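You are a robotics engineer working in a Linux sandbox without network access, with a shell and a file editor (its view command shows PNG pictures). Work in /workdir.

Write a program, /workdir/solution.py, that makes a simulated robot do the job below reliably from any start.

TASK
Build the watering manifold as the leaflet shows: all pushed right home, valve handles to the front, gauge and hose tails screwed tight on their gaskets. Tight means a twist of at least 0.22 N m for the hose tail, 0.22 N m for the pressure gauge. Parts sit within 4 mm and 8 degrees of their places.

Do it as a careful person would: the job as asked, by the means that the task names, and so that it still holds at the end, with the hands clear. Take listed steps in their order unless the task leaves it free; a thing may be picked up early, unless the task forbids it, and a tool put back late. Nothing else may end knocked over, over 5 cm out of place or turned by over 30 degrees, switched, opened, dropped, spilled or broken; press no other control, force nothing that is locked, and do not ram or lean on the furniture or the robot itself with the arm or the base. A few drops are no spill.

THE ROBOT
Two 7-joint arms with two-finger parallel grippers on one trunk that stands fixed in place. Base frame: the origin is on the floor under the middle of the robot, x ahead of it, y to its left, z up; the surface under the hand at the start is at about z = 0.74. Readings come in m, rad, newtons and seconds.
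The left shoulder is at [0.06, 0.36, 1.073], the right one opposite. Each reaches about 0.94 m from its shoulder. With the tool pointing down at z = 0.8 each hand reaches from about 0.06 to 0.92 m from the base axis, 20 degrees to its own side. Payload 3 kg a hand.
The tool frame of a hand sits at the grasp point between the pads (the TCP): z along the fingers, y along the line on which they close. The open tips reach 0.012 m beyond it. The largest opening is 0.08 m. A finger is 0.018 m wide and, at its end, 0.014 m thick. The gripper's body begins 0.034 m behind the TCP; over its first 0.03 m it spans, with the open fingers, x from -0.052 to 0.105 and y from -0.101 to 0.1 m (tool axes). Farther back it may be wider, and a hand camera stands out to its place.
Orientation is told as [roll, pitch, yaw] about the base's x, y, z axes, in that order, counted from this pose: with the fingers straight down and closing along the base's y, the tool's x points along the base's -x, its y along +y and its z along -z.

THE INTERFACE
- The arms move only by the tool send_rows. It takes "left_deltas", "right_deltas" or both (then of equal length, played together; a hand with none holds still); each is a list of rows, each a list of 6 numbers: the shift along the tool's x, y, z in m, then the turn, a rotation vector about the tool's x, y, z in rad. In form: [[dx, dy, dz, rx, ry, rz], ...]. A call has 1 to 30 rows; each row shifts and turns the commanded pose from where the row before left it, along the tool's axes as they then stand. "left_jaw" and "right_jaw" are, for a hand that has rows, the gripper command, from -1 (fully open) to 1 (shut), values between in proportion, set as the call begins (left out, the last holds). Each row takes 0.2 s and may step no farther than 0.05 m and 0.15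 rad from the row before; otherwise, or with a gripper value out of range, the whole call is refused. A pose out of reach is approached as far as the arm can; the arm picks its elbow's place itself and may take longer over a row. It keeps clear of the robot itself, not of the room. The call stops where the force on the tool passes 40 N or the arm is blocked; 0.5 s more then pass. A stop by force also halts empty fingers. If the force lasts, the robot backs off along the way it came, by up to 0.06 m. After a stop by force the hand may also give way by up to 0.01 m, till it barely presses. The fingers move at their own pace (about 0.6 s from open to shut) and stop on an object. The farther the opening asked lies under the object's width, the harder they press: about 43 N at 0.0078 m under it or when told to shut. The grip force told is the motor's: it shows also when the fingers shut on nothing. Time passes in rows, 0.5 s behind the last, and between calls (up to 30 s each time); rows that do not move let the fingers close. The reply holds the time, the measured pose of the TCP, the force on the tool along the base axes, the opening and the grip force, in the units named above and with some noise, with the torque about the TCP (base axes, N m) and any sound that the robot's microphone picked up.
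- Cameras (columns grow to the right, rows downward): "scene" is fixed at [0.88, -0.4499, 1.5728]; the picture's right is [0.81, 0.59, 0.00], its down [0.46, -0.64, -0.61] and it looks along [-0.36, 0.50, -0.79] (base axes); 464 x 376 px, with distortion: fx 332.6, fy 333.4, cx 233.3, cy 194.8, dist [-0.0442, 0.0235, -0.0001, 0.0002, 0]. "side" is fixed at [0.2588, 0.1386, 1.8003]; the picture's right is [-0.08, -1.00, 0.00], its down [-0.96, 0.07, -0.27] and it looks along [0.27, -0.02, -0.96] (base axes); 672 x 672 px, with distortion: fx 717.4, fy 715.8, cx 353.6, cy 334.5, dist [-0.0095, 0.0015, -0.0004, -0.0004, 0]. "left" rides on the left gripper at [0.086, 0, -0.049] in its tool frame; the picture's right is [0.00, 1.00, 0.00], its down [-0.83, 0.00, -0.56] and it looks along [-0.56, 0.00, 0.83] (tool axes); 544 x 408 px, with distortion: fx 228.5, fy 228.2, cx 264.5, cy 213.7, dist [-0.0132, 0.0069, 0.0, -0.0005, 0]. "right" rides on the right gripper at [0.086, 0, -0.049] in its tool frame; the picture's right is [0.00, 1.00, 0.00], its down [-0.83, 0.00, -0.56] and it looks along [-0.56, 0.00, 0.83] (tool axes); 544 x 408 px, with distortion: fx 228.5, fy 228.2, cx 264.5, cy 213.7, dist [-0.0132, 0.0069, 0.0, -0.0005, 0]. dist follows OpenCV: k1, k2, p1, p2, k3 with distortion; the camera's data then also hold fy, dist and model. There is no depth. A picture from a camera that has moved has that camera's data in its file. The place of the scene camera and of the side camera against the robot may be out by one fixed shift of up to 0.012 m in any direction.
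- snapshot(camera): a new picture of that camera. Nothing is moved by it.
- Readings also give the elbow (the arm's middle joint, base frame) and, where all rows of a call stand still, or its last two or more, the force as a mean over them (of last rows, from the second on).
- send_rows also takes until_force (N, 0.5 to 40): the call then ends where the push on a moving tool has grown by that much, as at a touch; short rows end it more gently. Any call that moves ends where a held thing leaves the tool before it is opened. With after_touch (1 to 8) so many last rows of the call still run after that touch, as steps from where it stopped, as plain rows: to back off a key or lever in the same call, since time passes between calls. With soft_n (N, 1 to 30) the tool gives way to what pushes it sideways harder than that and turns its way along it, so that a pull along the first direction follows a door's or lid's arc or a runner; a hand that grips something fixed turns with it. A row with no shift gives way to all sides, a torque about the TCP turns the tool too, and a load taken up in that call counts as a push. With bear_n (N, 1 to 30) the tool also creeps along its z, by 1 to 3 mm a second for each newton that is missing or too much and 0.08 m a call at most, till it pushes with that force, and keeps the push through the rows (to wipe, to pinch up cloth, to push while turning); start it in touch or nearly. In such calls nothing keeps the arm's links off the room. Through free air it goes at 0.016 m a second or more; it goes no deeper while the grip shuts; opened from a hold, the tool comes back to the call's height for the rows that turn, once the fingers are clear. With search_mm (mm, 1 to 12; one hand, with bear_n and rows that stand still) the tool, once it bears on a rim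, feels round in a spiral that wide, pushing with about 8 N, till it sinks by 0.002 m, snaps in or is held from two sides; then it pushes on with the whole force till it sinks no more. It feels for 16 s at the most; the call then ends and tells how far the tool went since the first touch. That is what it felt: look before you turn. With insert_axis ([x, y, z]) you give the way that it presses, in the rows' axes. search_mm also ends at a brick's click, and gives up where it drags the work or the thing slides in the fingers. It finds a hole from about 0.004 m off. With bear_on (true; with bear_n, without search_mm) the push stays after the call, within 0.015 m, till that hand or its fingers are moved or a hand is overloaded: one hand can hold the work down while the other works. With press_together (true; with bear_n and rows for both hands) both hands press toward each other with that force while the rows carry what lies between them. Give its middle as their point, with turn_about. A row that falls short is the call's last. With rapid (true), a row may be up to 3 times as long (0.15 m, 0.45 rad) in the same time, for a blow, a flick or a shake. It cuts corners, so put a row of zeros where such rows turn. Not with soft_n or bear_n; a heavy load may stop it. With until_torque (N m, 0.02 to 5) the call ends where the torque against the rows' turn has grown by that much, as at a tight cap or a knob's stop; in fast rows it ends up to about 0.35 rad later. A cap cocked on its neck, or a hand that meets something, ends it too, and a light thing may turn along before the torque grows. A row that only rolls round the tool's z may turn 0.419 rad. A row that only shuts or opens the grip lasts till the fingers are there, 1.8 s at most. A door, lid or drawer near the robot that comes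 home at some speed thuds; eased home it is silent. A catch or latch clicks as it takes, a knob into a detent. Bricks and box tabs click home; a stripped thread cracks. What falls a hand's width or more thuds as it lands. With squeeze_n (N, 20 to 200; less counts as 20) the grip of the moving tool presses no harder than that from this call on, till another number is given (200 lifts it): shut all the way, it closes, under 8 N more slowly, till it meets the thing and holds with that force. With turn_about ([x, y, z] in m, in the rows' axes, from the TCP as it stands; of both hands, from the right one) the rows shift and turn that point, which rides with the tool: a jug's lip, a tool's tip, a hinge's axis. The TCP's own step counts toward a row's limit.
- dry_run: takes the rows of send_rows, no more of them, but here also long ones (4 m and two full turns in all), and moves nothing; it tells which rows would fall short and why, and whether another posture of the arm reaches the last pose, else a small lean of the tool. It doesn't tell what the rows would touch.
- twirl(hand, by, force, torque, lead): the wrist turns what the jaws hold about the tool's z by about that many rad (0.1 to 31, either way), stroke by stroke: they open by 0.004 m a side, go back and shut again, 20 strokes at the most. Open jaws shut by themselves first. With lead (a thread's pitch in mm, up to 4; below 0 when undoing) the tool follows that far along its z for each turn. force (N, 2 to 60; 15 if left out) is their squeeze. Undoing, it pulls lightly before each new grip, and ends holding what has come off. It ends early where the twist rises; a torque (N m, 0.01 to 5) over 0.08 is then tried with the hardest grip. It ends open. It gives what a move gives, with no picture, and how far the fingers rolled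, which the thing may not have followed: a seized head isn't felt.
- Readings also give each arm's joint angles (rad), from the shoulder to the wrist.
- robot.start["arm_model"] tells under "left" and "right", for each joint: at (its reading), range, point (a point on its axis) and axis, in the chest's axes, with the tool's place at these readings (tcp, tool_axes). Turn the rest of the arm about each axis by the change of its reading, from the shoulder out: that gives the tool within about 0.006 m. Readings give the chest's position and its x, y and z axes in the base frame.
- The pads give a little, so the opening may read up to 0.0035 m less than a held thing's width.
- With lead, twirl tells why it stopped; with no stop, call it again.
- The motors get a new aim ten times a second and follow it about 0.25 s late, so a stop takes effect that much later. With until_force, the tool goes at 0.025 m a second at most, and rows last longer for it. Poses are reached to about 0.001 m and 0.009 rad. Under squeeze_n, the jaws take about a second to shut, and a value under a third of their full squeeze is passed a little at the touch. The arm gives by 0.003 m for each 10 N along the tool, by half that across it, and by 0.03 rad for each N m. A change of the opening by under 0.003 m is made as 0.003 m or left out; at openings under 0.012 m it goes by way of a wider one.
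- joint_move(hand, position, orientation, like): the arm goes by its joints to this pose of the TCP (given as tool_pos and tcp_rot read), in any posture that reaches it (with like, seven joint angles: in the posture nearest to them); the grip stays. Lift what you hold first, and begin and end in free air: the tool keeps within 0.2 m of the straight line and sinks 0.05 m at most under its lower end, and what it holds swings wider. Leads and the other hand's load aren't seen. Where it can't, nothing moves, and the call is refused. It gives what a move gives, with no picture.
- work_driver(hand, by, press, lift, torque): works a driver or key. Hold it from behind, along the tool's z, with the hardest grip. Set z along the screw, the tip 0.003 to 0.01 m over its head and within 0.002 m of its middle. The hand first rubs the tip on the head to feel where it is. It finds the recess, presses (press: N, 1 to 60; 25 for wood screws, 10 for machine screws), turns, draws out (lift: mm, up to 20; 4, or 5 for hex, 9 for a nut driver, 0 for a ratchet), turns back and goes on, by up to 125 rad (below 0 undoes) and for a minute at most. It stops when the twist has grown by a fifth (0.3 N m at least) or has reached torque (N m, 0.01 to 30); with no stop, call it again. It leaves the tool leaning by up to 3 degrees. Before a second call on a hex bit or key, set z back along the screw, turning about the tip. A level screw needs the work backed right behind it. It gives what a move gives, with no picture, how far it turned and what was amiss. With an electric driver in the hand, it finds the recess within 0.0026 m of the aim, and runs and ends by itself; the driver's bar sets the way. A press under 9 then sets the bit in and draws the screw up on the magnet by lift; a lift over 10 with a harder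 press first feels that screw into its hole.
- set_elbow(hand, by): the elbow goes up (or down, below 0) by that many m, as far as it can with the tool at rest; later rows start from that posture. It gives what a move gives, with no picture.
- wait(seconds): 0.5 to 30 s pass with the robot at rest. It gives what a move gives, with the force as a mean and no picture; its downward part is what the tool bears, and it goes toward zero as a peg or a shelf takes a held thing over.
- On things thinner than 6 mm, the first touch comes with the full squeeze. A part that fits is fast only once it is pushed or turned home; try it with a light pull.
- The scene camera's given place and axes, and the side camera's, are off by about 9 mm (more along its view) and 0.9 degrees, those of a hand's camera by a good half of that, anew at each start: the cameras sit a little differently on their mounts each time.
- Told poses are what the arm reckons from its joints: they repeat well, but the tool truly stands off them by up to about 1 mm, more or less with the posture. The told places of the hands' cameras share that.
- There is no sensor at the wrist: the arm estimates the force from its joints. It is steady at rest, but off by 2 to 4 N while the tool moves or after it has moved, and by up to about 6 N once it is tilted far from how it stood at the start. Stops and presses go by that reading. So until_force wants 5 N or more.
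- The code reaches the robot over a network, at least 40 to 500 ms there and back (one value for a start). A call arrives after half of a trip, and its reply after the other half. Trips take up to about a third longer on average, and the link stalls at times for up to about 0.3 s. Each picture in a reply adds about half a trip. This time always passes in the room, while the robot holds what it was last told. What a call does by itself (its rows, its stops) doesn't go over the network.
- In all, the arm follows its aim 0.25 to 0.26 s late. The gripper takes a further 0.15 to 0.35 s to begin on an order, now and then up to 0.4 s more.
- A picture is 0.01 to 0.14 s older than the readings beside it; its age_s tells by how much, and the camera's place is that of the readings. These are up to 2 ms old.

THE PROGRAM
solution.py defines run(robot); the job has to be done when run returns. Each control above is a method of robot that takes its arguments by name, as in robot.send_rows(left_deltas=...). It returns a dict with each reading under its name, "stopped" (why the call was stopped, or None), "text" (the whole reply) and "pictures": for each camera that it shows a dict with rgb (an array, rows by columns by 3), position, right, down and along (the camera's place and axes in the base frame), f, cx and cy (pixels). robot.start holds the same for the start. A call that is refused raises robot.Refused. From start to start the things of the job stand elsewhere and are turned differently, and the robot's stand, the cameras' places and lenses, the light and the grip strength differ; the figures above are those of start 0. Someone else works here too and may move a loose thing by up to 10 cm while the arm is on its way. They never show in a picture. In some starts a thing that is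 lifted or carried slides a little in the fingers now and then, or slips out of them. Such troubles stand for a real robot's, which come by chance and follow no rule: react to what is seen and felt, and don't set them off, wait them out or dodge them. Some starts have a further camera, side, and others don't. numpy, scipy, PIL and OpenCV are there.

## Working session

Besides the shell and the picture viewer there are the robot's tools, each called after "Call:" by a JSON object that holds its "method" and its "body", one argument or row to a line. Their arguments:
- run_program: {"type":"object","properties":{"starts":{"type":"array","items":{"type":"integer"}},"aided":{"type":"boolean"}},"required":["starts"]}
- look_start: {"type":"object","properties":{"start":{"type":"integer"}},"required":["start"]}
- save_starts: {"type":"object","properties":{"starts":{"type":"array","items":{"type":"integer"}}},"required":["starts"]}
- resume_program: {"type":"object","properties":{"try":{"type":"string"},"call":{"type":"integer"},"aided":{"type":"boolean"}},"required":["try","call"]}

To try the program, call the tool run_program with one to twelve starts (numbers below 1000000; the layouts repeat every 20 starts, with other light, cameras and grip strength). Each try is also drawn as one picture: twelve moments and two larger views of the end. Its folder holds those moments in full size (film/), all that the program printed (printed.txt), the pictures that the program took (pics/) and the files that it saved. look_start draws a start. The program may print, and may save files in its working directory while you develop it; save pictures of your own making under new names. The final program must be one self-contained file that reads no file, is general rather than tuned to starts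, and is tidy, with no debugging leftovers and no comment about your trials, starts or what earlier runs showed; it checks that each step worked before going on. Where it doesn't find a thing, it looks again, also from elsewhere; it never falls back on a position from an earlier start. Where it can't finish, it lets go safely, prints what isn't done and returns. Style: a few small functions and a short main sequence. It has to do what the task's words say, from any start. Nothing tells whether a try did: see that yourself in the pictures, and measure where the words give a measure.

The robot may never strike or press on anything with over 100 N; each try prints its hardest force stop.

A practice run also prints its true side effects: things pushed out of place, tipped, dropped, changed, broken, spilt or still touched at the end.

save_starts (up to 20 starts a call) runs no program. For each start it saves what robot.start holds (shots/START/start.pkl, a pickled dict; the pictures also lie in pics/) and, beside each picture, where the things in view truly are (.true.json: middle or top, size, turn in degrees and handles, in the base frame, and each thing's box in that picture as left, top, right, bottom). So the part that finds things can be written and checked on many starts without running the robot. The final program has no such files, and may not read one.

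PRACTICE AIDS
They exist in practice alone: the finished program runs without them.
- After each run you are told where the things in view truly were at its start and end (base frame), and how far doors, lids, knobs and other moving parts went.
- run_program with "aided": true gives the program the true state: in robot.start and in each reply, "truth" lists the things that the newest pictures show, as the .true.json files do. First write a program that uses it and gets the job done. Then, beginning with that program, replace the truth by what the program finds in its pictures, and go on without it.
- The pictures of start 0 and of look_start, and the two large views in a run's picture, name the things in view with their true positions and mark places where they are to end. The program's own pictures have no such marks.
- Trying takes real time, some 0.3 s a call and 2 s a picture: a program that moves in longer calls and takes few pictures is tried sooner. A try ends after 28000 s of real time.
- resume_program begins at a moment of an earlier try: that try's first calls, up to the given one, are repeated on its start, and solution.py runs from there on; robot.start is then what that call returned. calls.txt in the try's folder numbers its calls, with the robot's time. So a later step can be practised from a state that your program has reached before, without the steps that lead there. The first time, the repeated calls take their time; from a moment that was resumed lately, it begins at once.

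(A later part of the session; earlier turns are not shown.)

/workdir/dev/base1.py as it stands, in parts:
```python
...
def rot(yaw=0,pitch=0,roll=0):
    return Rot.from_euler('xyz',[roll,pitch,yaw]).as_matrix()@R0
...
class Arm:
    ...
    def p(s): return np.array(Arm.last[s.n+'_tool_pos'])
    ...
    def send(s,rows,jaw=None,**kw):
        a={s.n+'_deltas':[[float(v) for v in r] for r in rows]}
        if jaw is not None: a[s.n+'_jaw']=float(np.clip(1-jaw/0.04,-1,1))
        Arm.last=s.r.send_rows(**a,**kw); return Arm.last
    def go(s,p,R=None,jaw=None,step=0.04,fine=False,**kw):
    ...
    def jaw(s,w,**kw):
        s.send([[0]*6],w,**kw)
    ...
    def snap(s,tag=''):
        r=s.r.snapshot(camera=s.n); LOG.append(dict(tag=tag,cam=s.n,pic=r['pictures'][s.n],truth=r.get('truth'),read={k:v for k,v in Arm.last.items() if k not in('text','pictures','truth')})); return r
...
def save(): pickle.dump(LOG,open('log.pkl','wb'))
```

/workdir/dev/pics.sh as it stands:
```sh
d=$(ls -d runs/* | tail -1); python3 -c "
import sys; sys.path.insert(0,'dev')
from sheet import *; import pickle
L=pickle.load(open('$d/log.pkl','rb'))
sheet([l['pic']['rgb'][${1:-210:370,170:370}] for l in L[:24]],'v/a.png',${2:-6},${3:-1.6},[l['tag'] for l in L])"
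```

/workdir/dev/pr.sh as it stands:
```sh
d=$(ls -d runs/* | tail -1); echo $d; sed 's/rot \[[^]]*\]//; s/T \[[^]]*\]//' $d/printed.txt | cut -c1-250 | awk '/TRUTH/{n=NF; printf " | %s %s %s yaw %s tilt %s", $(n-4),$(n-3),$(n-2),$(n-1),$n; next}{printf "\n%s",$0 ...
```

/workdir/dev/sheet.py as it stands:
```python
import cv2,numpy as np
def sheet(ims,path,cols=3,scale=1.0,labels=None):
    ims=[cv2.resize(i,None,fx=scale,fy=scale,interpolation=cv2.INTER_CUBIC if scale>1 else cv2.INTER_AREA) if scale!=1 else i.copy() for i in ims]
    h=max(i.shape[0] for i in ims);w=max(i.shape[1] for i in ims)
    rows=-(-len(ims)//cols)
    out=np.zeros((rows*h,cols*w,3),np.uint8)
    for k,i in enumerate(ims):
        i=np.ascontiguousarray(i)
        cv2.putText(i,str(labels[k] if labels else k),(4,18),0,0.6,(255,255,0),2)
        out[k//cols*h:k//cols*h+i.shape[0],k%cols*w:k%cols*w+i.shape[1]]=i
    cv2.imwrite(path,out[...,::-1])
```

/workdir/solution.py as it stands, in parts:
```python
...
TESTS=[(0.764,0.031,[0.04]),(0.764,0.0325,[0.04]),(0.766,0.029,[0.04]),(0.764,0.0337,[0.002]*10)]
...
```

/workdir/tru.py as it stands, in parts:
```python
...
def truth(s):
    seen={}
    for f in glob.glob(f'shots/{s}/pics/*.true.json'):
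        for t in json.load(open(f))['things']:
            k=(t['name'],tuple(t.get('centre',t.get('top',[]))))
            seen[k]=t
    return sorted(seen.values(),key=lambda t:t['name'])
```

```bash
cd /workdir; sh dev/pr.sh; sh dev/pics.sh
```

```text
runs/012_start13

ring 0.764 0.031 t 18.2 p [0.4379 0.1488 0.7641]  F [0.4, -1.5, -0.6]  w 0.0333 12.4   | [0.438, 0.149, 0.761] yaw -88.0 tilt 0
up t 20.7 p [0.4382 0.1487 0.8039]  F [-0.5, -1.1, -2.3]  w 0.0213 0.2 stopped in row 1 (left hand): the held thing left the tool [sync]  | [0.439, 0.151, 0.761] yaw -86.0 tilt 0
ring 0.764 0.0325 t 35.5 p [0.441  0.0832 0.7634]  F [0.2, -0.1, -0.6]  w 0.0336 4.6   | [0.441, 0.083, 0.761] yaw -88.0 tilt 0
up t 37.9 p [0.4416 0.0837 0.8036]  F [0.7, 0.3, -1.6]  w 0.033 3.1 stopped in row 1 (left hand): the held thing left the tool [sync]  | [0.442, 0.083, 0.797] yaw -88.0 tilt 0
GO [0.441 0.084 0.964] t 41.0 p [0.4412 0.0838 0.9569]  F [1.3, -0.4, 0.0]  w 0.0322 0.6 stopped in row 5 (left hand): the held thing left the tool [sync] 
carried t 46.3 p [0.3305 0.2503 0.86  ]  F [-0.3, -1.0, -0.1]  w 0.0322 0.0   | [0.439, 0.149, 0.761] yaw -86.0 tilt 0
ring 0.766 0.029 t 64.2 p [0.4428 0.0187 0.7659]  F [0.3, -0.5, -0.4]  w 0.0333 21.9   | [0.443, 0.019, 0.761] yaw -88.0 tilt 0
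up t 66.8 p [0.4433 0.0187 0.8063]  F [0.5, -0.1, -0.7]  w 0.0263 0.0 stopped in row 1 (left hand): the held thing left the tool [sync]  | [0.444, 0.009, 0.759] yaw -87.0 tilt 33
ring 0.764 0.0337 t 82.0 p [ 0.4449 -0.0385  0.7627]  F [0.0, 0.8, 2.2]  w 0.0358 4.9   | [0.443, -0.036, 0.767] yaw -96.0 tilt 34
up t 86.1 p [ 0.4445 -0.0385  0.7822]  F [0.7, 0.0, -0.7]  w 0.0333 0.1   | [0.443, -0.039, 0.762] yaw -90.0 tilt 10
```

View /workdir/v/a.png

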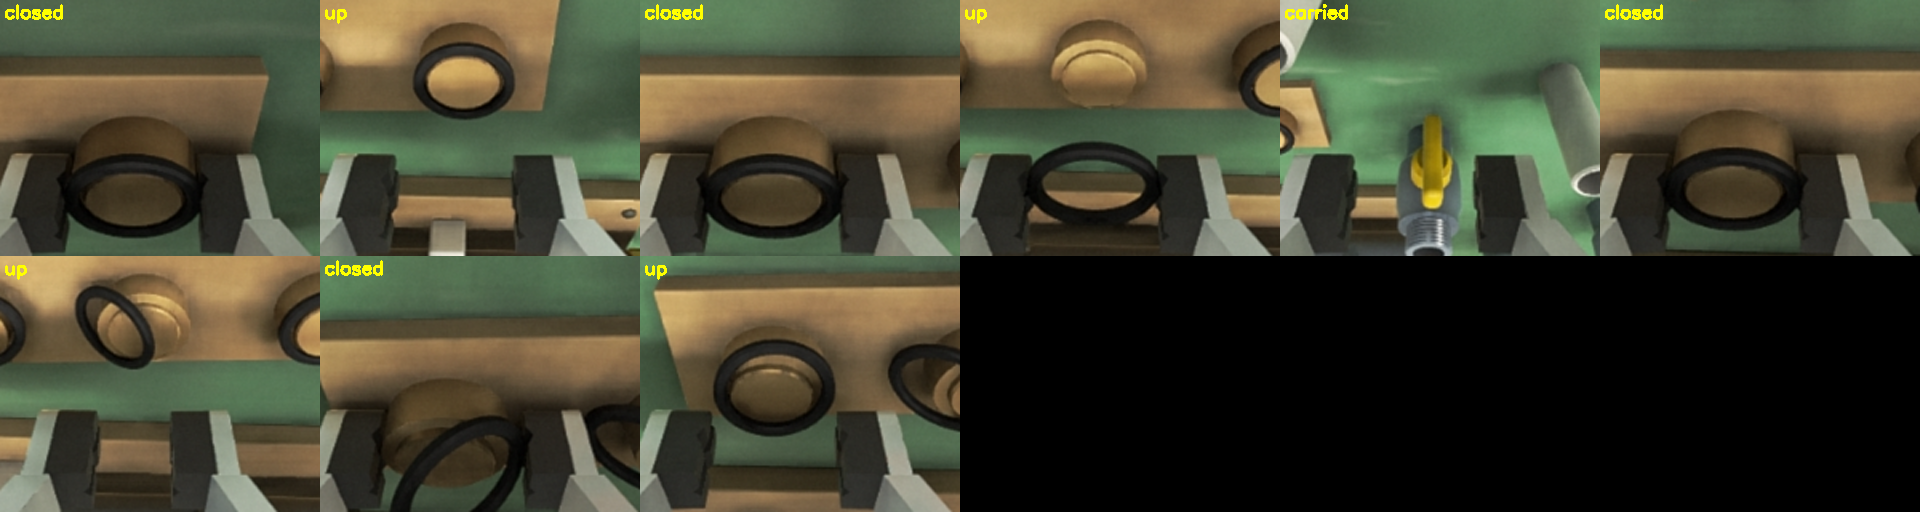

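```bash
cd /workdir; ls; ls dev runs; cat dev/base1.py; cat dev/ringtest.py; cat dev/pr.sh dev/pics.sh
```

```text
dev
pics
runs
shots
solution.py
start0
tru.py
v
dev:
base0.py
base1.py
cal0.py
geo.py
geo0.pkl
hand0.pkl
meas.py
meas2.py
mount0.pkl
pics.sh
pr.sh
ringtest.py
sheet.py

runs:
002_start4
003_start0
004_start0
005_start0
006_start0
007_start0
008_start0
009_start0
010_start0
011_start0
012_start13
import numpy as np, pickle, time
from scipy.spatial.transform import Rotation as Rot
np.set_printoptions(precision=4,suppress=True,linewidth=200)
R0=np.diag([-1.,1,-1]); UP=np.array([0,0,1.])
def rot(yaw=0,pitch=0,roll=0):
    return Rot.from_euler('xyz',[roll,pitch,yaw]).as_matrix()@R0
LOG=[]
class Arm:
    last=None
    def __init__(s,robot,name):
        s.r=robot; s.n=name; Arm.last=robot.start
    @property
    def p(s): return np.array(Arm.last[s.n+'_tool_pos'])
    @property
    def R(s): return Rot.from_euler('xyz',Arm.last[s.n+'_tcp_rot']).as_matrix()@R0
    def send(s,rows,jaw=None,**kw):
        a={s.n+'_deltas':[[float(v) for v in r] for r in rows]}
        if jaw is not None: a[s.n+'_jaw']=float(np.clip(1-jaw/0.04,-1,1))
        Arm.last=s.r.send_rows(**a,**kw); return Arm.last
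    def go(s,p,R=None,jaw=None,step=0.04,fine=False,**kw):
        R=s.R if R is None else R; p=np.array(p,float)
        w=Rot.from_matrix(s.R.T@R).as_rotvec()
        n=max(1,int(np.ceil(max(np.linalg.norm(p-s.p)/step,np.linalg.norm(w)/0.14))))
        rows=[];Rc=s.R
        for i in range(n):
            rows.append(list(Rc.T@(p-s.p)/n)+list(w/n)); Rc=Rc@Rot.from_rotvec(w/n).as_matrix()
        for i in range(0,n,30): s.send(rows[i:i+30],jaw,**kw)
        e=s.p-p
        if Arm.last['stopped'] or np.linalg.norm(e)>0.005: s.show('GO',p)
        elif fine:
            for k in range(2):
                s.go(p,R)
            pass
    def jaw(s,w,**kw):
        s.send([[0]*6],w,**kw)
    def show(s,tag,*a):
        r=Arm.last
        extra={k:v for k,v in r.items() if not k.startswith(('left_','right_','chest','text','truth','pictures','stopped','left joints','right joints')) and k!='t'}
        extra.pop('stops so far',0); print(tag,*a,'t',r['t'],'p',s.p,'rot',r[s.n+'_tcp_rot'],'F',r[s.n+'_wrist_force'],'T',r[s.n+'_torque'],'w',r[s.n+'_width'],r[s.n+'_grip_force'],(r['stopped'] or '').replace('; the commanded pose is now the measured one',' [sync]'),extra or '')
    def snap(s,tag=''):
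        r=s.r.snapshot(camera=s.n); LOG.append(dict(tag=tag,cam=s.n,pic=r['pictures'][s.n],truth=r.get('truth'),read={k:v for k,v in Arm.last.items() if k not in('text','pictures','truth')})); return r
    def truth(s,name,near=None):
        T=[t for t in s.r.snapshot(camera='side')['truth'] if name in t['name']]
        if near is not None: T=[min(T,key=lambda t:np.linalg.norm(np.array(t['centre'][:2])-near[:2]))]
        for t in T: print('   TRUTH',t['name'],t['centre'],t['yaw'],t['tilt'])
        return T
def save(): pickle.dump(LOG,open('log.pkl','wb'))
def run(robot):
    L=Arm(robot,'left');A=Arm(robot,'right'); Arm.last=robot.wait(seconds=0.5)
    A.go([0.45,-0.35,1.05])
    def rings(): return [t for t in robot.snapshot(camera='side')['truth'] if 'gasket' in t['name']]
    L.go([0.45,0.4,1.05])
    G=sorted([t['centre'][:2] for t in rings()],key=lambda c:-c[1]); yaw=np.arctan2(G[0][1]-G[3][1],G[0][0]-G[3][0])-np.pi/2
    for k,test in enumerate(TESTS):
        z,w,rows=test[:3]
        t=min(rings(),key=lambda t:np.linalg.norm(np.array(t['centre'][:2])-G[k]))
        c=np.r_[t['centre'][:2],z]; R=rot(yaw)
        L.go(c+UP*0.1,R,jaw=0.044); L.go(c+UP*0.02,R,fine=True); L.go(c,R,step=0.005,fine=True); 
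        L.jaw(w); L.show('ring',z,w); L.snap('closed');L.truth('gasket',c)
        L.send([[0,0,-d,0,0,0] for d in rows],**(test[3] if len(test)>3 else {})); L.show('up'); L.snap('up'); t=L.truth('gasket',c)[0]
        if t['centre'][2]<0.765: L.jaw(0.044); L.go(c+UP*0.1); continue
        L.go(c+UP*0.2); L.go([0.33,0.2+0.05*k,0.9],rot(1.0)); L.go([0.33,0.2+0.05*k,0.86],rot(0)); L.snap('carried'); L.show('carried'); L.truth('gasket',L.p); L.jaw(0.044); L.go(L.p+UP*0.1)
    save()
d=$(ls -d runs/* | tail -1); echo $d; sed 's/rot \[[^]]*\]//; s/T \[[^]]*\]//' $d/printed.txt | cut -c1-250 | awk '/TRUTH/{n=NF; printf " | %s %s %s yaw %s tilt %s", $(n-4),$(n-3),$(n-2),$(n-1),$n; next}{printf "\n%s",$0}'
d=$(ls -d runs/* | tail -1); python3 -c "
import sys; sys.path.insert(0,'dev')
from sheet import *; import pickle
L=pickle.load(open('$d/log.pkl','rb'))
sheet([l['pic']['rgb'][${1:-210:370,170:370}] for l in L[:24]],'v/a.png',${2:-6},${3:-1.6},[l['tag'] for l in L])"
```

```bash
cd /workdir; cat dev/geo.py dev/cal0.py; cat tru.py; cat runs/007_start0/calls.txt | tail -20
```

```text
import numpy as np, cv2, pickle
from scipy.spatial.transform import Rotation as Rot
from scipy.optimize import least_squares
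from scipy.ndimage import map_coordinates
class View:
    def __init__(s,pic,mount=np.zeros(6)):
        s.pic=pic; s.rgb=pic['rgb']; s.img=cv2.GaussianBlur(pic['rgb'].astype(np.float32),(0,0),0.7)
        A=np.stack([pic['right'],pic['down'],pic['along']],1); u,_,vt=np.linalg.svd(A); s.R0=u@vt; s.p0=np.array(pic['position'])
        s.set(mount)
    def set(s,m):
        s.R=s.R0@Rot.from_rotvec(m[:3]).as_matrix(); s.p=s.p0+s.R0@m[3:6]
    def proj(s,P):
        c=(np.asarray(P)-s.p)@s.R; z=np.maximum(c[...,2],1e-3); x=c[...,0]/z;y=c[...,1]/z
        k1,k2,p1,p2,_=s.pic['dist']; r=x*x+y*y; g=1+k1*r+k2*r*r
        return np.stack([s.pic['f']*(x*g+2*p1*x*y+p2*(r+2*x*x))+s.pic['cx'],s.pic['fy']*(y*g+p1*(r+2*y*y)+2*p2*x*y)+s.pic['cy']],-1)
    def ray(s,uv):
        K=np.array([[s.pic['f'],0,s.pic['cx']],[0,s.pic['fy'],s.pic['cy']],[0,0,1]])
        n=cv2.undistortPoints(np.asarray(uv,float).reshape(-1,1,2),K,np.array(s.pic['dist'],float)).reshape(-1,2)
        return np.c_[n,np.ones(len(n))]@s.R.T
    def onz(s,uv,z):
        d=s.ray(uv); return s.p+d*((z-s.p[2])/d[:,2:3])
    def sample(s,uv):
        return np.stack([map_coordinates(s.img[...,c],[uv[...,1],uv[...,0]],order=1,mode='nearest') for c in range(3)],-1)
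def ortho(v,origin,ex,ey,w,h,res=0.0002):
    X,Y=np.meshgrid(np.arange(w)*res,np.arange(h)*res)
    P=np.array(origin)+X[...,None]*np.array(ex)+Y[...,None]*np.array(ey)
    uv=v.proj(P).astype(np.float32)
    return cv2.remap(v.rgb,uv[...,0],uv[...,1],cv2.INTER_CUBIC)
import sys; sys.path.insert(0,'dev')
from geo import *; from sheet import *
L=pickle.load(open('dev/geo0.pkl','rb'))
G=np.array([[0.516,0.181,0.762],[0.512,0.116,0.762],[0.507,0.051,0.762],[0.502,-0.014,0.762]])
th=np.linspace(0,2*np.pi,40,endpoint=False); C=np.c_[np.cos(th),np.sin(th),0*th]
out={}
for cam in ('right','left'):
    V=[View(l['pic']) for l in L if l['cam']==cam and l['tag'] in('cal','man')]
    obs=[]
    for v in V:
        g=v.img[...,0]
        for k in range(4):
            c=v.proj(G[k]); 
            if not(25<c[0]<520 and 25<c[1]<260): continue
            a=v.proj(G[k]+0.010*C);b=v.proj(G[k]+0.015*C)
            best=max(((v.sample(a+[du,dv])[...,0].mean()-2*v.sample(b+[du,dv])[...,0].mean(),du,dv) for du in range(-14,15) for dv in range(-14,15)))
            obs.append((v,k,c+best[1:]))
    def res(x):
        r=[]
        for v,k,q in obs:
            v.set(x[:6]); r.append(v.proj(np.r_[x[6:8]+(k-1.5)*0.065*np.array([np.sin(x[8]),-np.cos(x[8])]),x[9]])-q)
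        return np.ravel(r)
    s=least_squares(res,np.r_[np.zeros(6),0.509,0.083,0,0.762],loss='soft_l1',x_scale=0.01); x=s.x
    print(cam,len(obs),np.round(x,4),np.std(s.fun))
    x=np.r_[x,0.0125,0.065]
    def pts(x,k): return np.r_[x[6:8]+(k-1.5)*x[11]*np.array([np.sin(x[8]),-np.cos(x[8])]),x[9]]+x[10]*C
    for it in range(4):
        E=[]
        for v,k,_ in obs:
            v.set(x[:6]); u=v.proj(pts(x,k)); t=np.roll(u,-1,0)-np.roll(u,1,0); n=np.c_[t[:,1],-t[:,0]]; n/=np.linalg.norm(n,axis=1)[:,None]
            n*=np.sign(((u-u.mean(0))*n).sum(1))[:,None]
            o=np.arange(-3,3.01,0.25); I=v.sample(u[:,None]+o[None,:,None]*n[:,None])[...,0]
            g=-(I[:,4:]-I[:,:-4]); w=np.maximum(g-0.6*g.max(1,keepdims=True),0)+1e-9; off=(w*o[2:-2]).sum(1)/w.sum(1)
            E.append((v,k,u+off[:,None]*n,n))
        def res(y):
            r=[]
            for v,k,q,n in E:
                v.set(y[:6]); r.append(((v.proj(pts(y,k))-q)*n).sum(1))
            return np.concatenate(r)
        s=least_squares(res,x,loss='soft_l1',f_scale=0.3,x_scale=0.01); x=s.x
    print(cam,np.round(x,5),np.std(s.fun), np.sqrt(np.diag(np.linalg.inv(s.jac.T@s.jac))).round(5))
    out[cam]=x[:6]
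pickle.dump(out,open('dev/mount0.pkl','wb'))
import json,glob
def truth(s):
    seen={}
    for f in glob.glob(f'shots/{s}/pics/*.true.json'):
        for t in json.load(open(f))['things']:
            k=(t['name'],tuple(t.get('centre',t.get('top',[]))))
            seen[k]=t
    return sorted(seen.values(),key=lambda t:t['name'])
218 298.4 s snapshot
219 300.8 s send_rows
220 303.3 s send_rows
221 304.4 s send_rows
222 305.2 s send_rows
223 305.9 s send_rows
224 306.7 s send_rows
225 308.4 s send_rows
226 310.1 s send_rows
227 313.1 s send_rows
228 314.0 s send_rows
229 314.8 s send_rows
230 315.5 s send_rows
231 315.6 s snapshot
232 325.9 s send_rows
233 325.9 s snapshot
234 327.1 s send_rows
235 328.0 s send_rows
236 328.1 s snapshot
237 328.2 s snapshot
```

View /workdir/start0/pics/000_side.png

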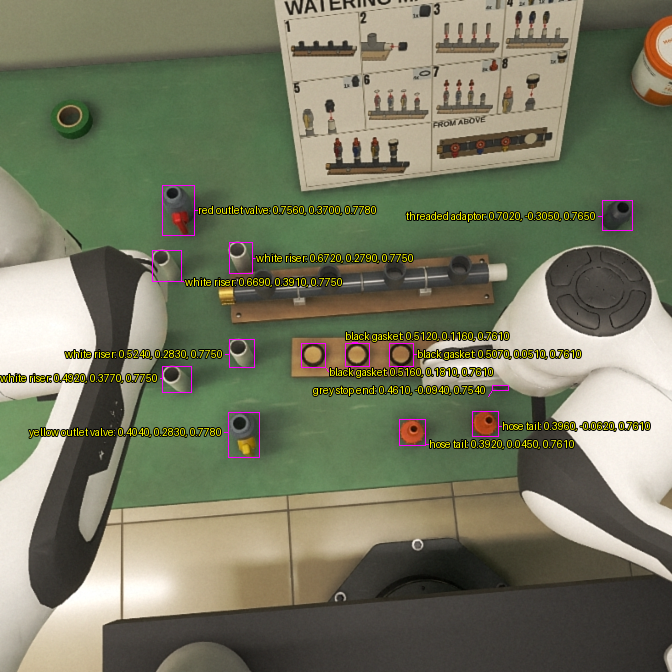

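```bash
cd /workdir; ls runs/007_start0 runs/007_start0/film runs/011_start0; ls v; python3 -c "
from tru import truth
for t in truth(0): print(t)"
```

```text
runs/007_start0:
calls.txt
film
film.png
log.pkl
pics
printed.txt
solution.py

runs/007_start0/film:
00_0s.png
01_18s.png
02_36s.png
03_64s.png
04_95s.png
05_116s.png
06_132s.png
07_161s.png
08_191s.png
09_236s.png
10_286s.png
11_328s.png

runs/011_start0:
calls.txt
film
film.png
log.pkl
pics
printed.txt
solution.py
a.png
b.png
g0.png
g1.png
g2.png
g3.png
{'name': 'black gasket', 'centre': [0.516, 0.181, 0.761], 'size': [0.034, 0.034, 0.004], 'yaw': -94.0, 'tilt': 0, 'foot_top_z': [0.759, 0.762], 'box': [109, 118, 133, 142]}
{'name': 'black gasket', 'centre': [0.512, 0.116, 0.761], 'size': [0.034, 0.034, 0.004], 'yaw': -94.0, 'tilt': 0, 'foot_top_z': [0.759, 0.762], 'box': [65, 115, 91, 138]}
{'name': 'black gasket', 'centre': [0.507, 0.051, 0.761], 'size': [0.034, 0.034, 0.004], 'yaw': -94.0, 'tilt': 0, 'foot_top_z': [0.759, 0.762], 'box': [20, 112, 47, 136]}
{'name': 'black gasket', 'centre': [0.502, -0.014, 0.761], 'size': [0.034, 0.034, 0.004], 'yaw': -94.0, 'tilt': 0, 'foot_top_z': [0.759, 0.762], 'box': [-22, 108, 3, 132]}
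{'name': 'blue outlet valve', 'centre': [0.533, 0.436, 0.778], 'size': [0.041, 0.062, 0.076], 'yaw': -83.0, 'tilt': 0, 'foot_top_z': [0.74, 0.816], 'box': [272, 119, 299, 167]}
{'name': 'grey stop end', 'centre': [0.461, -0.094, 0.754], 'size': [0.032, 0.032, 0.028], 'yaw': 76.0, 'tilt': 0, 'foot_top_z': [0.74, 0.767]}
{'name': 'hose tail', 'centre': [0.392, 0.045, 0.761], 'size': [0.035, 0.035, 0.043], 'yaw': -66.0, 'tilt': 0, 'foot_top_z': [0.74, 0.783], 'box': [-24, 8, 8, 46]}
{'name': 'hose tail', 'centre': [0.528, -0.115, 0.761], 'size': [0.035, 0.035, 0.043], 'yaw': -66.0, 'tilt': 0, 'foot_top_z': [0.74, 0.783]}
{'name': 'hose tail', 'centre': [0.396, -0.062, 0.761], 'size': [0.035, 0.035, 0.043], 'yaw': -96.0, 'tilt': 0, 'foot_top_z': [0.74, 0.783]}
{'name': 'red outlet valve', 'centre': [0.756, 0.37, 0.778], 'size': [0.041, 0.062, 0.076], 'yaw': -83.0, 'tilt': 0, 'foot_top_z': [0.74, 0.816], 'box': [238, 232, 259, 273]}
{'name': 'threaded adaptor', 'centre': [0.702, -0.305, 0.765], 'size': [0.037, 0.037, 0.05], 'yaw': -90.0, 'tilt': 0, 'foot_top_z': [0.74, 0.79]}
{'name': 'white riser', 'centre': [0.524, 0.283, 0.775], 'size': [0.026, 0.026, 0.07], 'yaw': 79.0, 'tilt': 0, 'foot_top_z': [0.74, 0.81], 'box': [169, 123, 199, 152]}
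{'name': 'white riser', 'centre': [0.669, 0.391, 0.775], 'size': [0.026, 0.026, 0.07], 'yaw': -35.0, 'tilt': 0, 'foot_top_z': [0.74, 0.81], 'box': [249, 200, 264, 231]}
{'name': 'white riser', 'centre': [0.672, 0.279, 0.775], 'size': [0.026, 0.026, 0.07], 'yaw': 74.0, 'tilt': 0, 'foot_top_z': [0.74, 0.81], 'box': [186, 204, 208, 233]}
{'name': 'white riser', 'centre': [0.492, 0.377, 0.775], 'size': [0.026, 0.026, 0.07], 'yaw': -22.0, 'tilt': 0, 'foot_top_z': [0.74, 0.81], 'box': [234, 101, 255, 130]}
{'name': 'yellow outlet valve', 'centre': [0.404, 0.283, 0.778], 'size': [0.041, 0.062, 0.076], 'yaw': -81.0, 'tilt': 0, 'foot_top_z': [0.74, 0.816], 'box': [140, 0, 189, 70]}
```

```bash
cd /workdir; cat runs/012_start13/printed.txt | head -40 | cut -c1-260; cat > dev/ring2.py <<'EOF'
def run(robot):
    L=Arm(robot,'left');A=Arm(robot,'right'); Arm.last=robot.wait(seconds=0.5)
    A.go([0.45,-0.35,1.05])
    def rings(cam='side'): return [t for t in robot.snapshot(camera=cam)['truth'] if 'gasket' in t['name']]
    L.go([0.45,0.4,1.05])
    G=sorted([t['centre'][:2] for t in rings()],key=lambda c:-c[1]); yaw=np.arctan2(G[0][1]-G[3][1],G[0][0]-G[3][0])-np.pi/2
    def rel(tag):
        r=L.snap(tag); T=[t for t in r['truth'] if 'gasket' in t['name']]
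        if not T: return tag+' none',None
        t=min(T,key=lambda t:np.linalg.norm(np.array(t['centre'])-L.p)); d=np.array(t['centre'])-L.p
        return '%s d=%s tilt %d sz %s w %.4f F %.1f %s|'%(tag,np.round(d*1000).astype(int),t['tilt'],np.round(np.array(t['size'][:2])*1000).astype(int),Arm.last['left_width'],Arm.last['left_grip_force'],'STOP' if Arm.last['stopped'] else ''),d
    k=0;R=rot(yaw)
    for test in TESTS:
        while k<4:
            L.go(np.r_[G[k],0.86],R,jaw=0.044)
            T=[t for t in rings('left') if np.linalg.norm(np.array(t['centre'][:2])-G[k])<0.015 and t['centre'][2]<0.7615 and t['centre'][2]>0.76 and t['tilt']<3]
            if T: break
            k+=1
        if k==4: break
        z,w,rows,w2,step=test[:5]
        c=np.r_[T[0]['centre'][:2],z]
        L.go(c+UP*0.02,R); L.go(c,R,step=0.005); L.go(c,R)
        L.jaw(w); out=[str(test),rel('shut')[0]]
        L.send([[0,0,-d,0,0,0] for d in rows],**(test[5] if len(test)>5 else {})); s,d=rel('up'); out.append(s)
        if d is not None and np.linalg.norm(d)<0.02 and L.p[2]+d[2]>0.765:
            if w2: L.jaw(w2); out.append(rel('w2')[0])
            L.go(c+UP*0.2,step=step); out.append(rel('hi')[0])
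            L.go(c+UP*0.2+[0.1,0,0],rot(yaw+0.5),step=step); L.go(c+UP*0.05,R,step=step); s,d=rel('back'); out.append(s)
            if d is not None and np.linalg.norm(d)<0.02:
                q=np.r_[c[:2],0.7625]-d; L.go(q+UP*0.01,R,step=0.01); L.go(q,R,step=0.004)
                L.jaw(0.044); out.append(rel('rel')[0])
        print(k,' '.join(out))
        L.jaw(0.044); L.go(c+UP*0.1)
    save()
EOF
(cat dev/base1.py; echo "TESTS=[(0.764,0.0325,[0.04],0.029,0.04),(0.764,0.0325,[0.04],0.029,0.04),(0.764,0.033,[0.04],0.030,0.04),(0.764,0.033,[0.02],0.030,0.04),(0.764,0.0325,[0.04],None,0.01),(0.764,0.032,[0.04],None,0.04),(0.764,0.0315,[0.04],None,0.04),(0.764,0.0335,[0.005]*3,0.030,0.04),(0.764,0.033,[0.005]*3,0.030,0.04),(0.766,0.032,[0.05],None,0.04),(0.766,0.031,[0.05],None,0.04),(0.766,0.030,[0.05],None,0.04)]"; cat dev/ring2.py) > solution.py
```

```text
ring 0.764 0.031 t 18.2 p [0.4379 0.1488 0.7641] rot [0.004, 0.004, 0.035] F [0.4, -1.5, -0.6] T [0.3, 0.05, 0.12] w 0.0333 12.4  
   TRUTH black gasket [0.438, 0.149, 0.761] -88.0 0
up t 20.7 p [0.4382 0.1487 0.8039] rot [0.0, 0.007, 0.037] F [-0.5, -1.1, -2.3] T [0.22, -0.16, 0.05] w 0.0213 0.2 stopped in row 1 (left hand): the held thing left the tool [sync] 
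   TRUTH black gasket [0.439, 0.151, 0.761] -86.0 0
ring 0.764 0.0325 t 35.5 p [0.441  0.0832 0.7634] rot [-0.001, -0.002, 0.036] F [0.2, -0.1, -0.6] T [0.12, -0.1, 0.06] w 0.0336 4.6  
   TRUTH black gasket [0.441, 0.083, 0.761] -88.0 0
up t 37.9 p [0.4416 0.0837 0.8036] rot [-0.004, -0.002, 0.038] F [0.7, 0.3, -1.6] T [0.13, 0.01, -0.1] w 0.033 3.1 stopped in row 1 (left hand): the held thing left the tool [sync] 
   TRUTH black gasket [0.442, 0.083, 0.797] -88.0 0
GO [0.441 0.084 0.964] t 41.0 p [0.4412 0.0838 0.9569] rot [-0.004, 0.0, 0.038] F [1.3, -0.4, 0.0] T [0.27, -0.07, -0.08] w 0.0322 0.6 stopped in row 5 (left hand): the held thing left the tool [sync] 
carried t 46.3 p [0.3305 0.2503 0.86  ] rot [0.0, 0.0, 0.002] F [-0.3, -1.0, -0.1] T [0.15, -0.06, 0.19] w 0.0322 0.0  
   TRUTH black gasket [0.439, 0.149, 0.761] -86.0 0
ring 0.766 0.029 t 64.2 p [0.4428 0.0187 0.7659] rot [-0.003, 0.0, 0.042] F [0.3, -0.5, -0.4] T [-0.01, -0.04, 0.15] w 0.0333 21.9  
   TRUTH black gasket [0.443, 0.019, 0.761] -88.0 0
up t 66.8 p [0.4433 0.0187 0.8063] rot [-0.002, -0.002, 0.042] F [0.5, -0.1, -0.7] T [0.1, 0.05, 0.12] w 0.0263 0.0 stopped in row 1 (left hand): the held thing left the tool [sync] 
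   TRUTH black gasket [0.444, 0.009, 0.759] -87.0 33
ring 0.764 0.0337 t 82.0 p [ 0.4449 -0.0385  0.7627] rot [0.0, 0.0, 0.035] F [0.0, 0.8, 2.2] T [0.03, 0.04, 0.07] w 0.0358 4.9  
   TRUTH black gasket [0.443, -0.036, 0.767] -96.0 34
up t 86.1 p [ 0.4445 -0.0385  0.7822] rot [0.0, -0.002, 0.035] F [0.7, 0.0, -0.7] T [0.15, -0.04, 0.1] w 0.0333 0.1  
   TRUTH black gasket [0.443, -0.039, 0.762] -90.0 10
```

Call:
{"method": "run_program", "body": {
  "starts": [13],
  "aided": true
}}

```text
start 13: the program ran to its end; ended at 215 s after 173 calls; force stops 0; side effects: none; picture: runs/013_start13/film.png
truly, at the start (base frame, m): white riser middle [0.323, 0.193, 0.775], turned -66.0 degrees; red outlet valve middle [0.617, 0.327, 0.778], turned 158.0 degrees; black gasket middle [0.438, 0.149, 0.761], turned -88.0 degrees; white riser middle [0.347, 0.106, 0.775], turned -89.0 degrees; blue outlet valve middle [0.574, 0.406, 0.778], turned 93.0 degrees; black gasket middle [0.441, 0.084, 0.761], turned -88.0 degrees; white riser middle [0.405, 0.334, 0.775], turned 27.0 degrees; yellow outlet valve middle [0.455, 0.253, 0.778], turned -94.0 degrees; black gasket middle [0.443, 0.019, 0.761], turned -88.0 degrees; white riser middle [0.376, -0.196, 0.775], turned 93.0 degrees; threaded adaptor middle [0.756, -0.163, 0.765], turned -160.0 degrees; black gasket middle [0.445, -0.046, 0.761], turned -88.0 degrees; grey stop end middle [0.504, -0.326, 0.754], turned -51.0 degrees; hose tail middle [0.37, 0.02, 0.754], turned 57.0 degrees; hose tail middle [0.369, -0.084, 0.761], turned -67.0 degrees; hose tail middle [0.484, -0.195, 0.761], turned -113.0 degrees
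truly, at the end (base frame, m): white riser middle [0.323, 0.193, 0.775], turned -66.0 degrees; red outlet valve middle [0.617, 0.327, 0.778], turned 158.0 degrees; black gasket middle [0.429, 0.136, 0.757], turned -90.0 degrees; white riser middle [0.347, 0.106, 0.775], turned -89.0 degrees; blue outlet valve middle [0.574, 0.406, 0.778], turned 93.0 degrees; black gasket middle [0.444, 0.035, 0.762], turned 79.0 degrees; white riser middle [0.405, 0.334, 0.775], turned 27.0 degrees; yellow outlet valve middle [0.457, 0.255, 0.778], turned -97.0 degrees; black gasket middle [0.445, 0.017, 0.759], turned -85.0 degrees; white riser middle [0.376, -0.196, 0.775], turned 93.0 degrees; threaded adaptor middle [0.756, -0.163, 0.765], turned -160.0 degrees; black gasket middle [0.45, -0.03, 0.76], turned -82.0 degrees; grey stop end middle [0.504, -0.326, 0.754], turned -51.0 degrees; hose tail middle [0.37, 0.02, 0.754], turned 57.0 degrees; hose tail middle [0.369, -0.084, 0.761], turned -67.0 degrees; hose tail middle [0.484, -0.195, 0.761], turned -113.0 degrees
 up d=[ 0  0 -6] tilt 0 sz [34 34] w 0.0328 F 3.0 STOP| w2 d=[  0   0 -43] tilt 0 sz [34 34] w 0.0260 F 0.0 STOP| hi d=[   1    1 -203] tilt 0 sz [34 34] w 0.0291 F 0.1 | back d=[  0   2 -52] tilt 0 sz [34 34] w 0.0291 F 0.1 |
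0 (0.764, 0.0325, [0.04], 0.029, 0.04) shut d=[ 0  0 -3] tilt 0 sz [34 34] w 0.0336 F 5.2 | up d=[  0  -1 -11] tilt 0 sz [34 34] w 0.0325 F 1.6 STOP| w2 d=[ -1   0 -42] tilt 0 sz [34 34] w 0.0291 F 0.1 | hi d=[   0    0 -203] tilt 0 sz [34 34] w 0.0291 F 0.0 | back d=[ -1  -1 -53] tilt 0 sz [34 34] w 0.0291 F 0.1 |
0 (0.764, 0.033, [0.04], 0.03, 0.04) shut d=[ 1  0 -3] tilt 0 sz [34 34] w 0.0333 F 30.1 | up d=[ 3 -1 -7] tilt 0 sz [34 34] w 0.0314 F 25.0 STOP|
0 (0.764, 0.033, [0.02], 0.03, 0.04) shut d=[ 0  0 -3] tilt 0 sz [34 34] w 0.0330 F 30.5 STOP| up d=[ 0  0 -9] tilt 1 sz [34 34] w 0.0314 F 25.9 | w2 d=[  0  -1 -23] tilt 0 sz [34 34] w 0.0302 F 0.1 | hi d=[   0    1 -204] tilt 0 sz [34 34] w 0.0302 F 0.0 | back d=[  1   0 -54] tilt 0 sz [34 34] w 0.0302 F 0.0 |
0 (0.764, 0.0325, [0.04], None, 0.01) shut d=[ 0 -1 -3] tilt 0 sz [34 34] w 0.0336 F 4.0 | up d=[-1 -1 -8] tilt 0 sz [34 34] w 0.0328 F 1.6 STOP| hi d=[  -1  -11 -205] tilt 32 sz [34 34] w 0.0322 F 0.2 | back d=[  0 -11 -55] tilt 32 sz [34 34] w 0.0322 F 0.0 |
1 (0.764, 0.032, [0.04], None, 0.04) shut d=[ 0 -1 -3] tilt 0 sz [34 34] w 0.0336 F 9.7 | up d=[  1   1 -42] tilt 0 sz [34 34] w 0.0305 F 0.1 STOP|
1 (0.764, 0.0315, [0.04], None, 0.04) shut d=[ 0  0 -3] tilt 0 sz [34 34] w 0.0336 F 9.1 | up d=[ -1   3 -43] tilt 0 sz [34 34] w 0.0305 F 0.1 STOP|
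1 (0.764, 0.0335, [0.005, 0.005, 0.005], 0.03, 0.04) shut d=[ 0  0 -3] tilt 0 sz [34 34] w 0.0342 F 1.9 | up d=[ 0 -1 -4] tilt 0 sz [34 34] w 0.0339 F 1.9 | w2 d=[  0   0 -17] tilt 0 sz [34 34] w 0.0305 F 0.0 | hi d=[  -1    1 -203] tilt 0 sz [34 34] w 0.0305 F 0.1 | back d=[  0   0 -54] tilt 0 sz [34 34] w 0.0305 F 0.0 |
1 (0.764, 0.033, [0.005, 0.005, 0.005], 0.03, 0.04) shut d=[ 0  0 -3] tilt 0 sz [34 34] w 0.0330 F 30.5 STOP| up d=[  0   0 -17] tilt 0 sz [34 34] w 0.0333 F 0.0 |
1 (0.766, 0.032, [0.05], None, 0.04) shut d=[ 0  0 -5] tilt 0 sz [34 34] w 0.0336 F 9.3 | up d=[  1   1 -55] tilt 0 sz [34 34] w 0.0305 F 0.2 STOP|
1 (0.766, 0.031, [0.05], None, 0.04) shut d=[ 0 -1 -5] tilt 0 sz [34 34] w 0.0336 F 12.5 | up d=[  0 -34 -59] tilt 152 sz [34 34] w 0.0300 F 1.6 STOP|
2 (0.766, 0.03, [0.05], None, 0.04) shut d=[-1  0 -5] tilt 0 sz [34 34] w 0.0333 F 18.4 | up d=[  1  11 -54] tilt 131 sz [34 34] w 0.0305 F 0.0 STOP|
```

```bash
cd /workdir; head -2 runs/013_start13/printed.txt | cut -c1-600; python3 -c "
import sys; sys.path.insert(0,'dev')
from sheet import *; import pickle
L=pickle.load(open('runs/013_start13/log.pkl','rb'))
print([l['tag'] for l in L])
L=[l for l in L if l['tag'] in('shut','up','w2')]
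sheet([l['pic']['rgb'][270:390,205:325] for l in L[:24]],'v/a.png',6,2.4,[l['tag'] for l in L])"
```

```text
0 (0.764, 0.0325, [0.04], 0.029, 0.04) shut d=[-1  0 -4] tilt 0 sz [34 34] w 0.0336 F 5.3 | up d=[ 0  0 -6] tilt 0 sz [34 34] w 0.0328 F 3.0 STOP| w2 d=[  0   0 -43] tilt 0 sz [34 34] w 0.0260 F 0.0 STOP| hi d=[   1    1 -203] tilt 0 sz [34 34] w 0.0291 F 0.1 | back d=[  0   2 -52] tilt 0 sz [34 34] w 0.0291 F 0.1 |
0 (0.764, 0.0325, [0.04], 0.029, 0.04) shut d=[ 0  0 -3] tilt 0 sz [34 34] w 0.0336 F 5.2 | up d=[  0  -1 -11] tilt 0 sz [34 34] w 0.0325 F 1.6 STOP| w2 d=[ -1   0 -42] tilt 0 sz [34 34] w 0.0291 F 0.1 | hi d=[   0    0 -203] tilt 0 sz [34 34] w 0.0291 F 0.0 | back d=[ -1  -1 -53] tilt 0 sz [34 34] w 0.0291 F 0.1 |
['shut', 'up', 'w2', 'hi', 'back', 'shut', 'up', 'w2', 'hi', 'back', 'shut', 'up', 'shut', 'up', 'w2', 'hi', 'back', 'shut', 'up', 'hi', 'back', 'shut', 'up', 'shut', 'up', 'shut', 'up', 'w2', 'hi', 'back', 'shut', 'up', 'shut', 'up', 'shut', 'up', 'shut', 'up']
```

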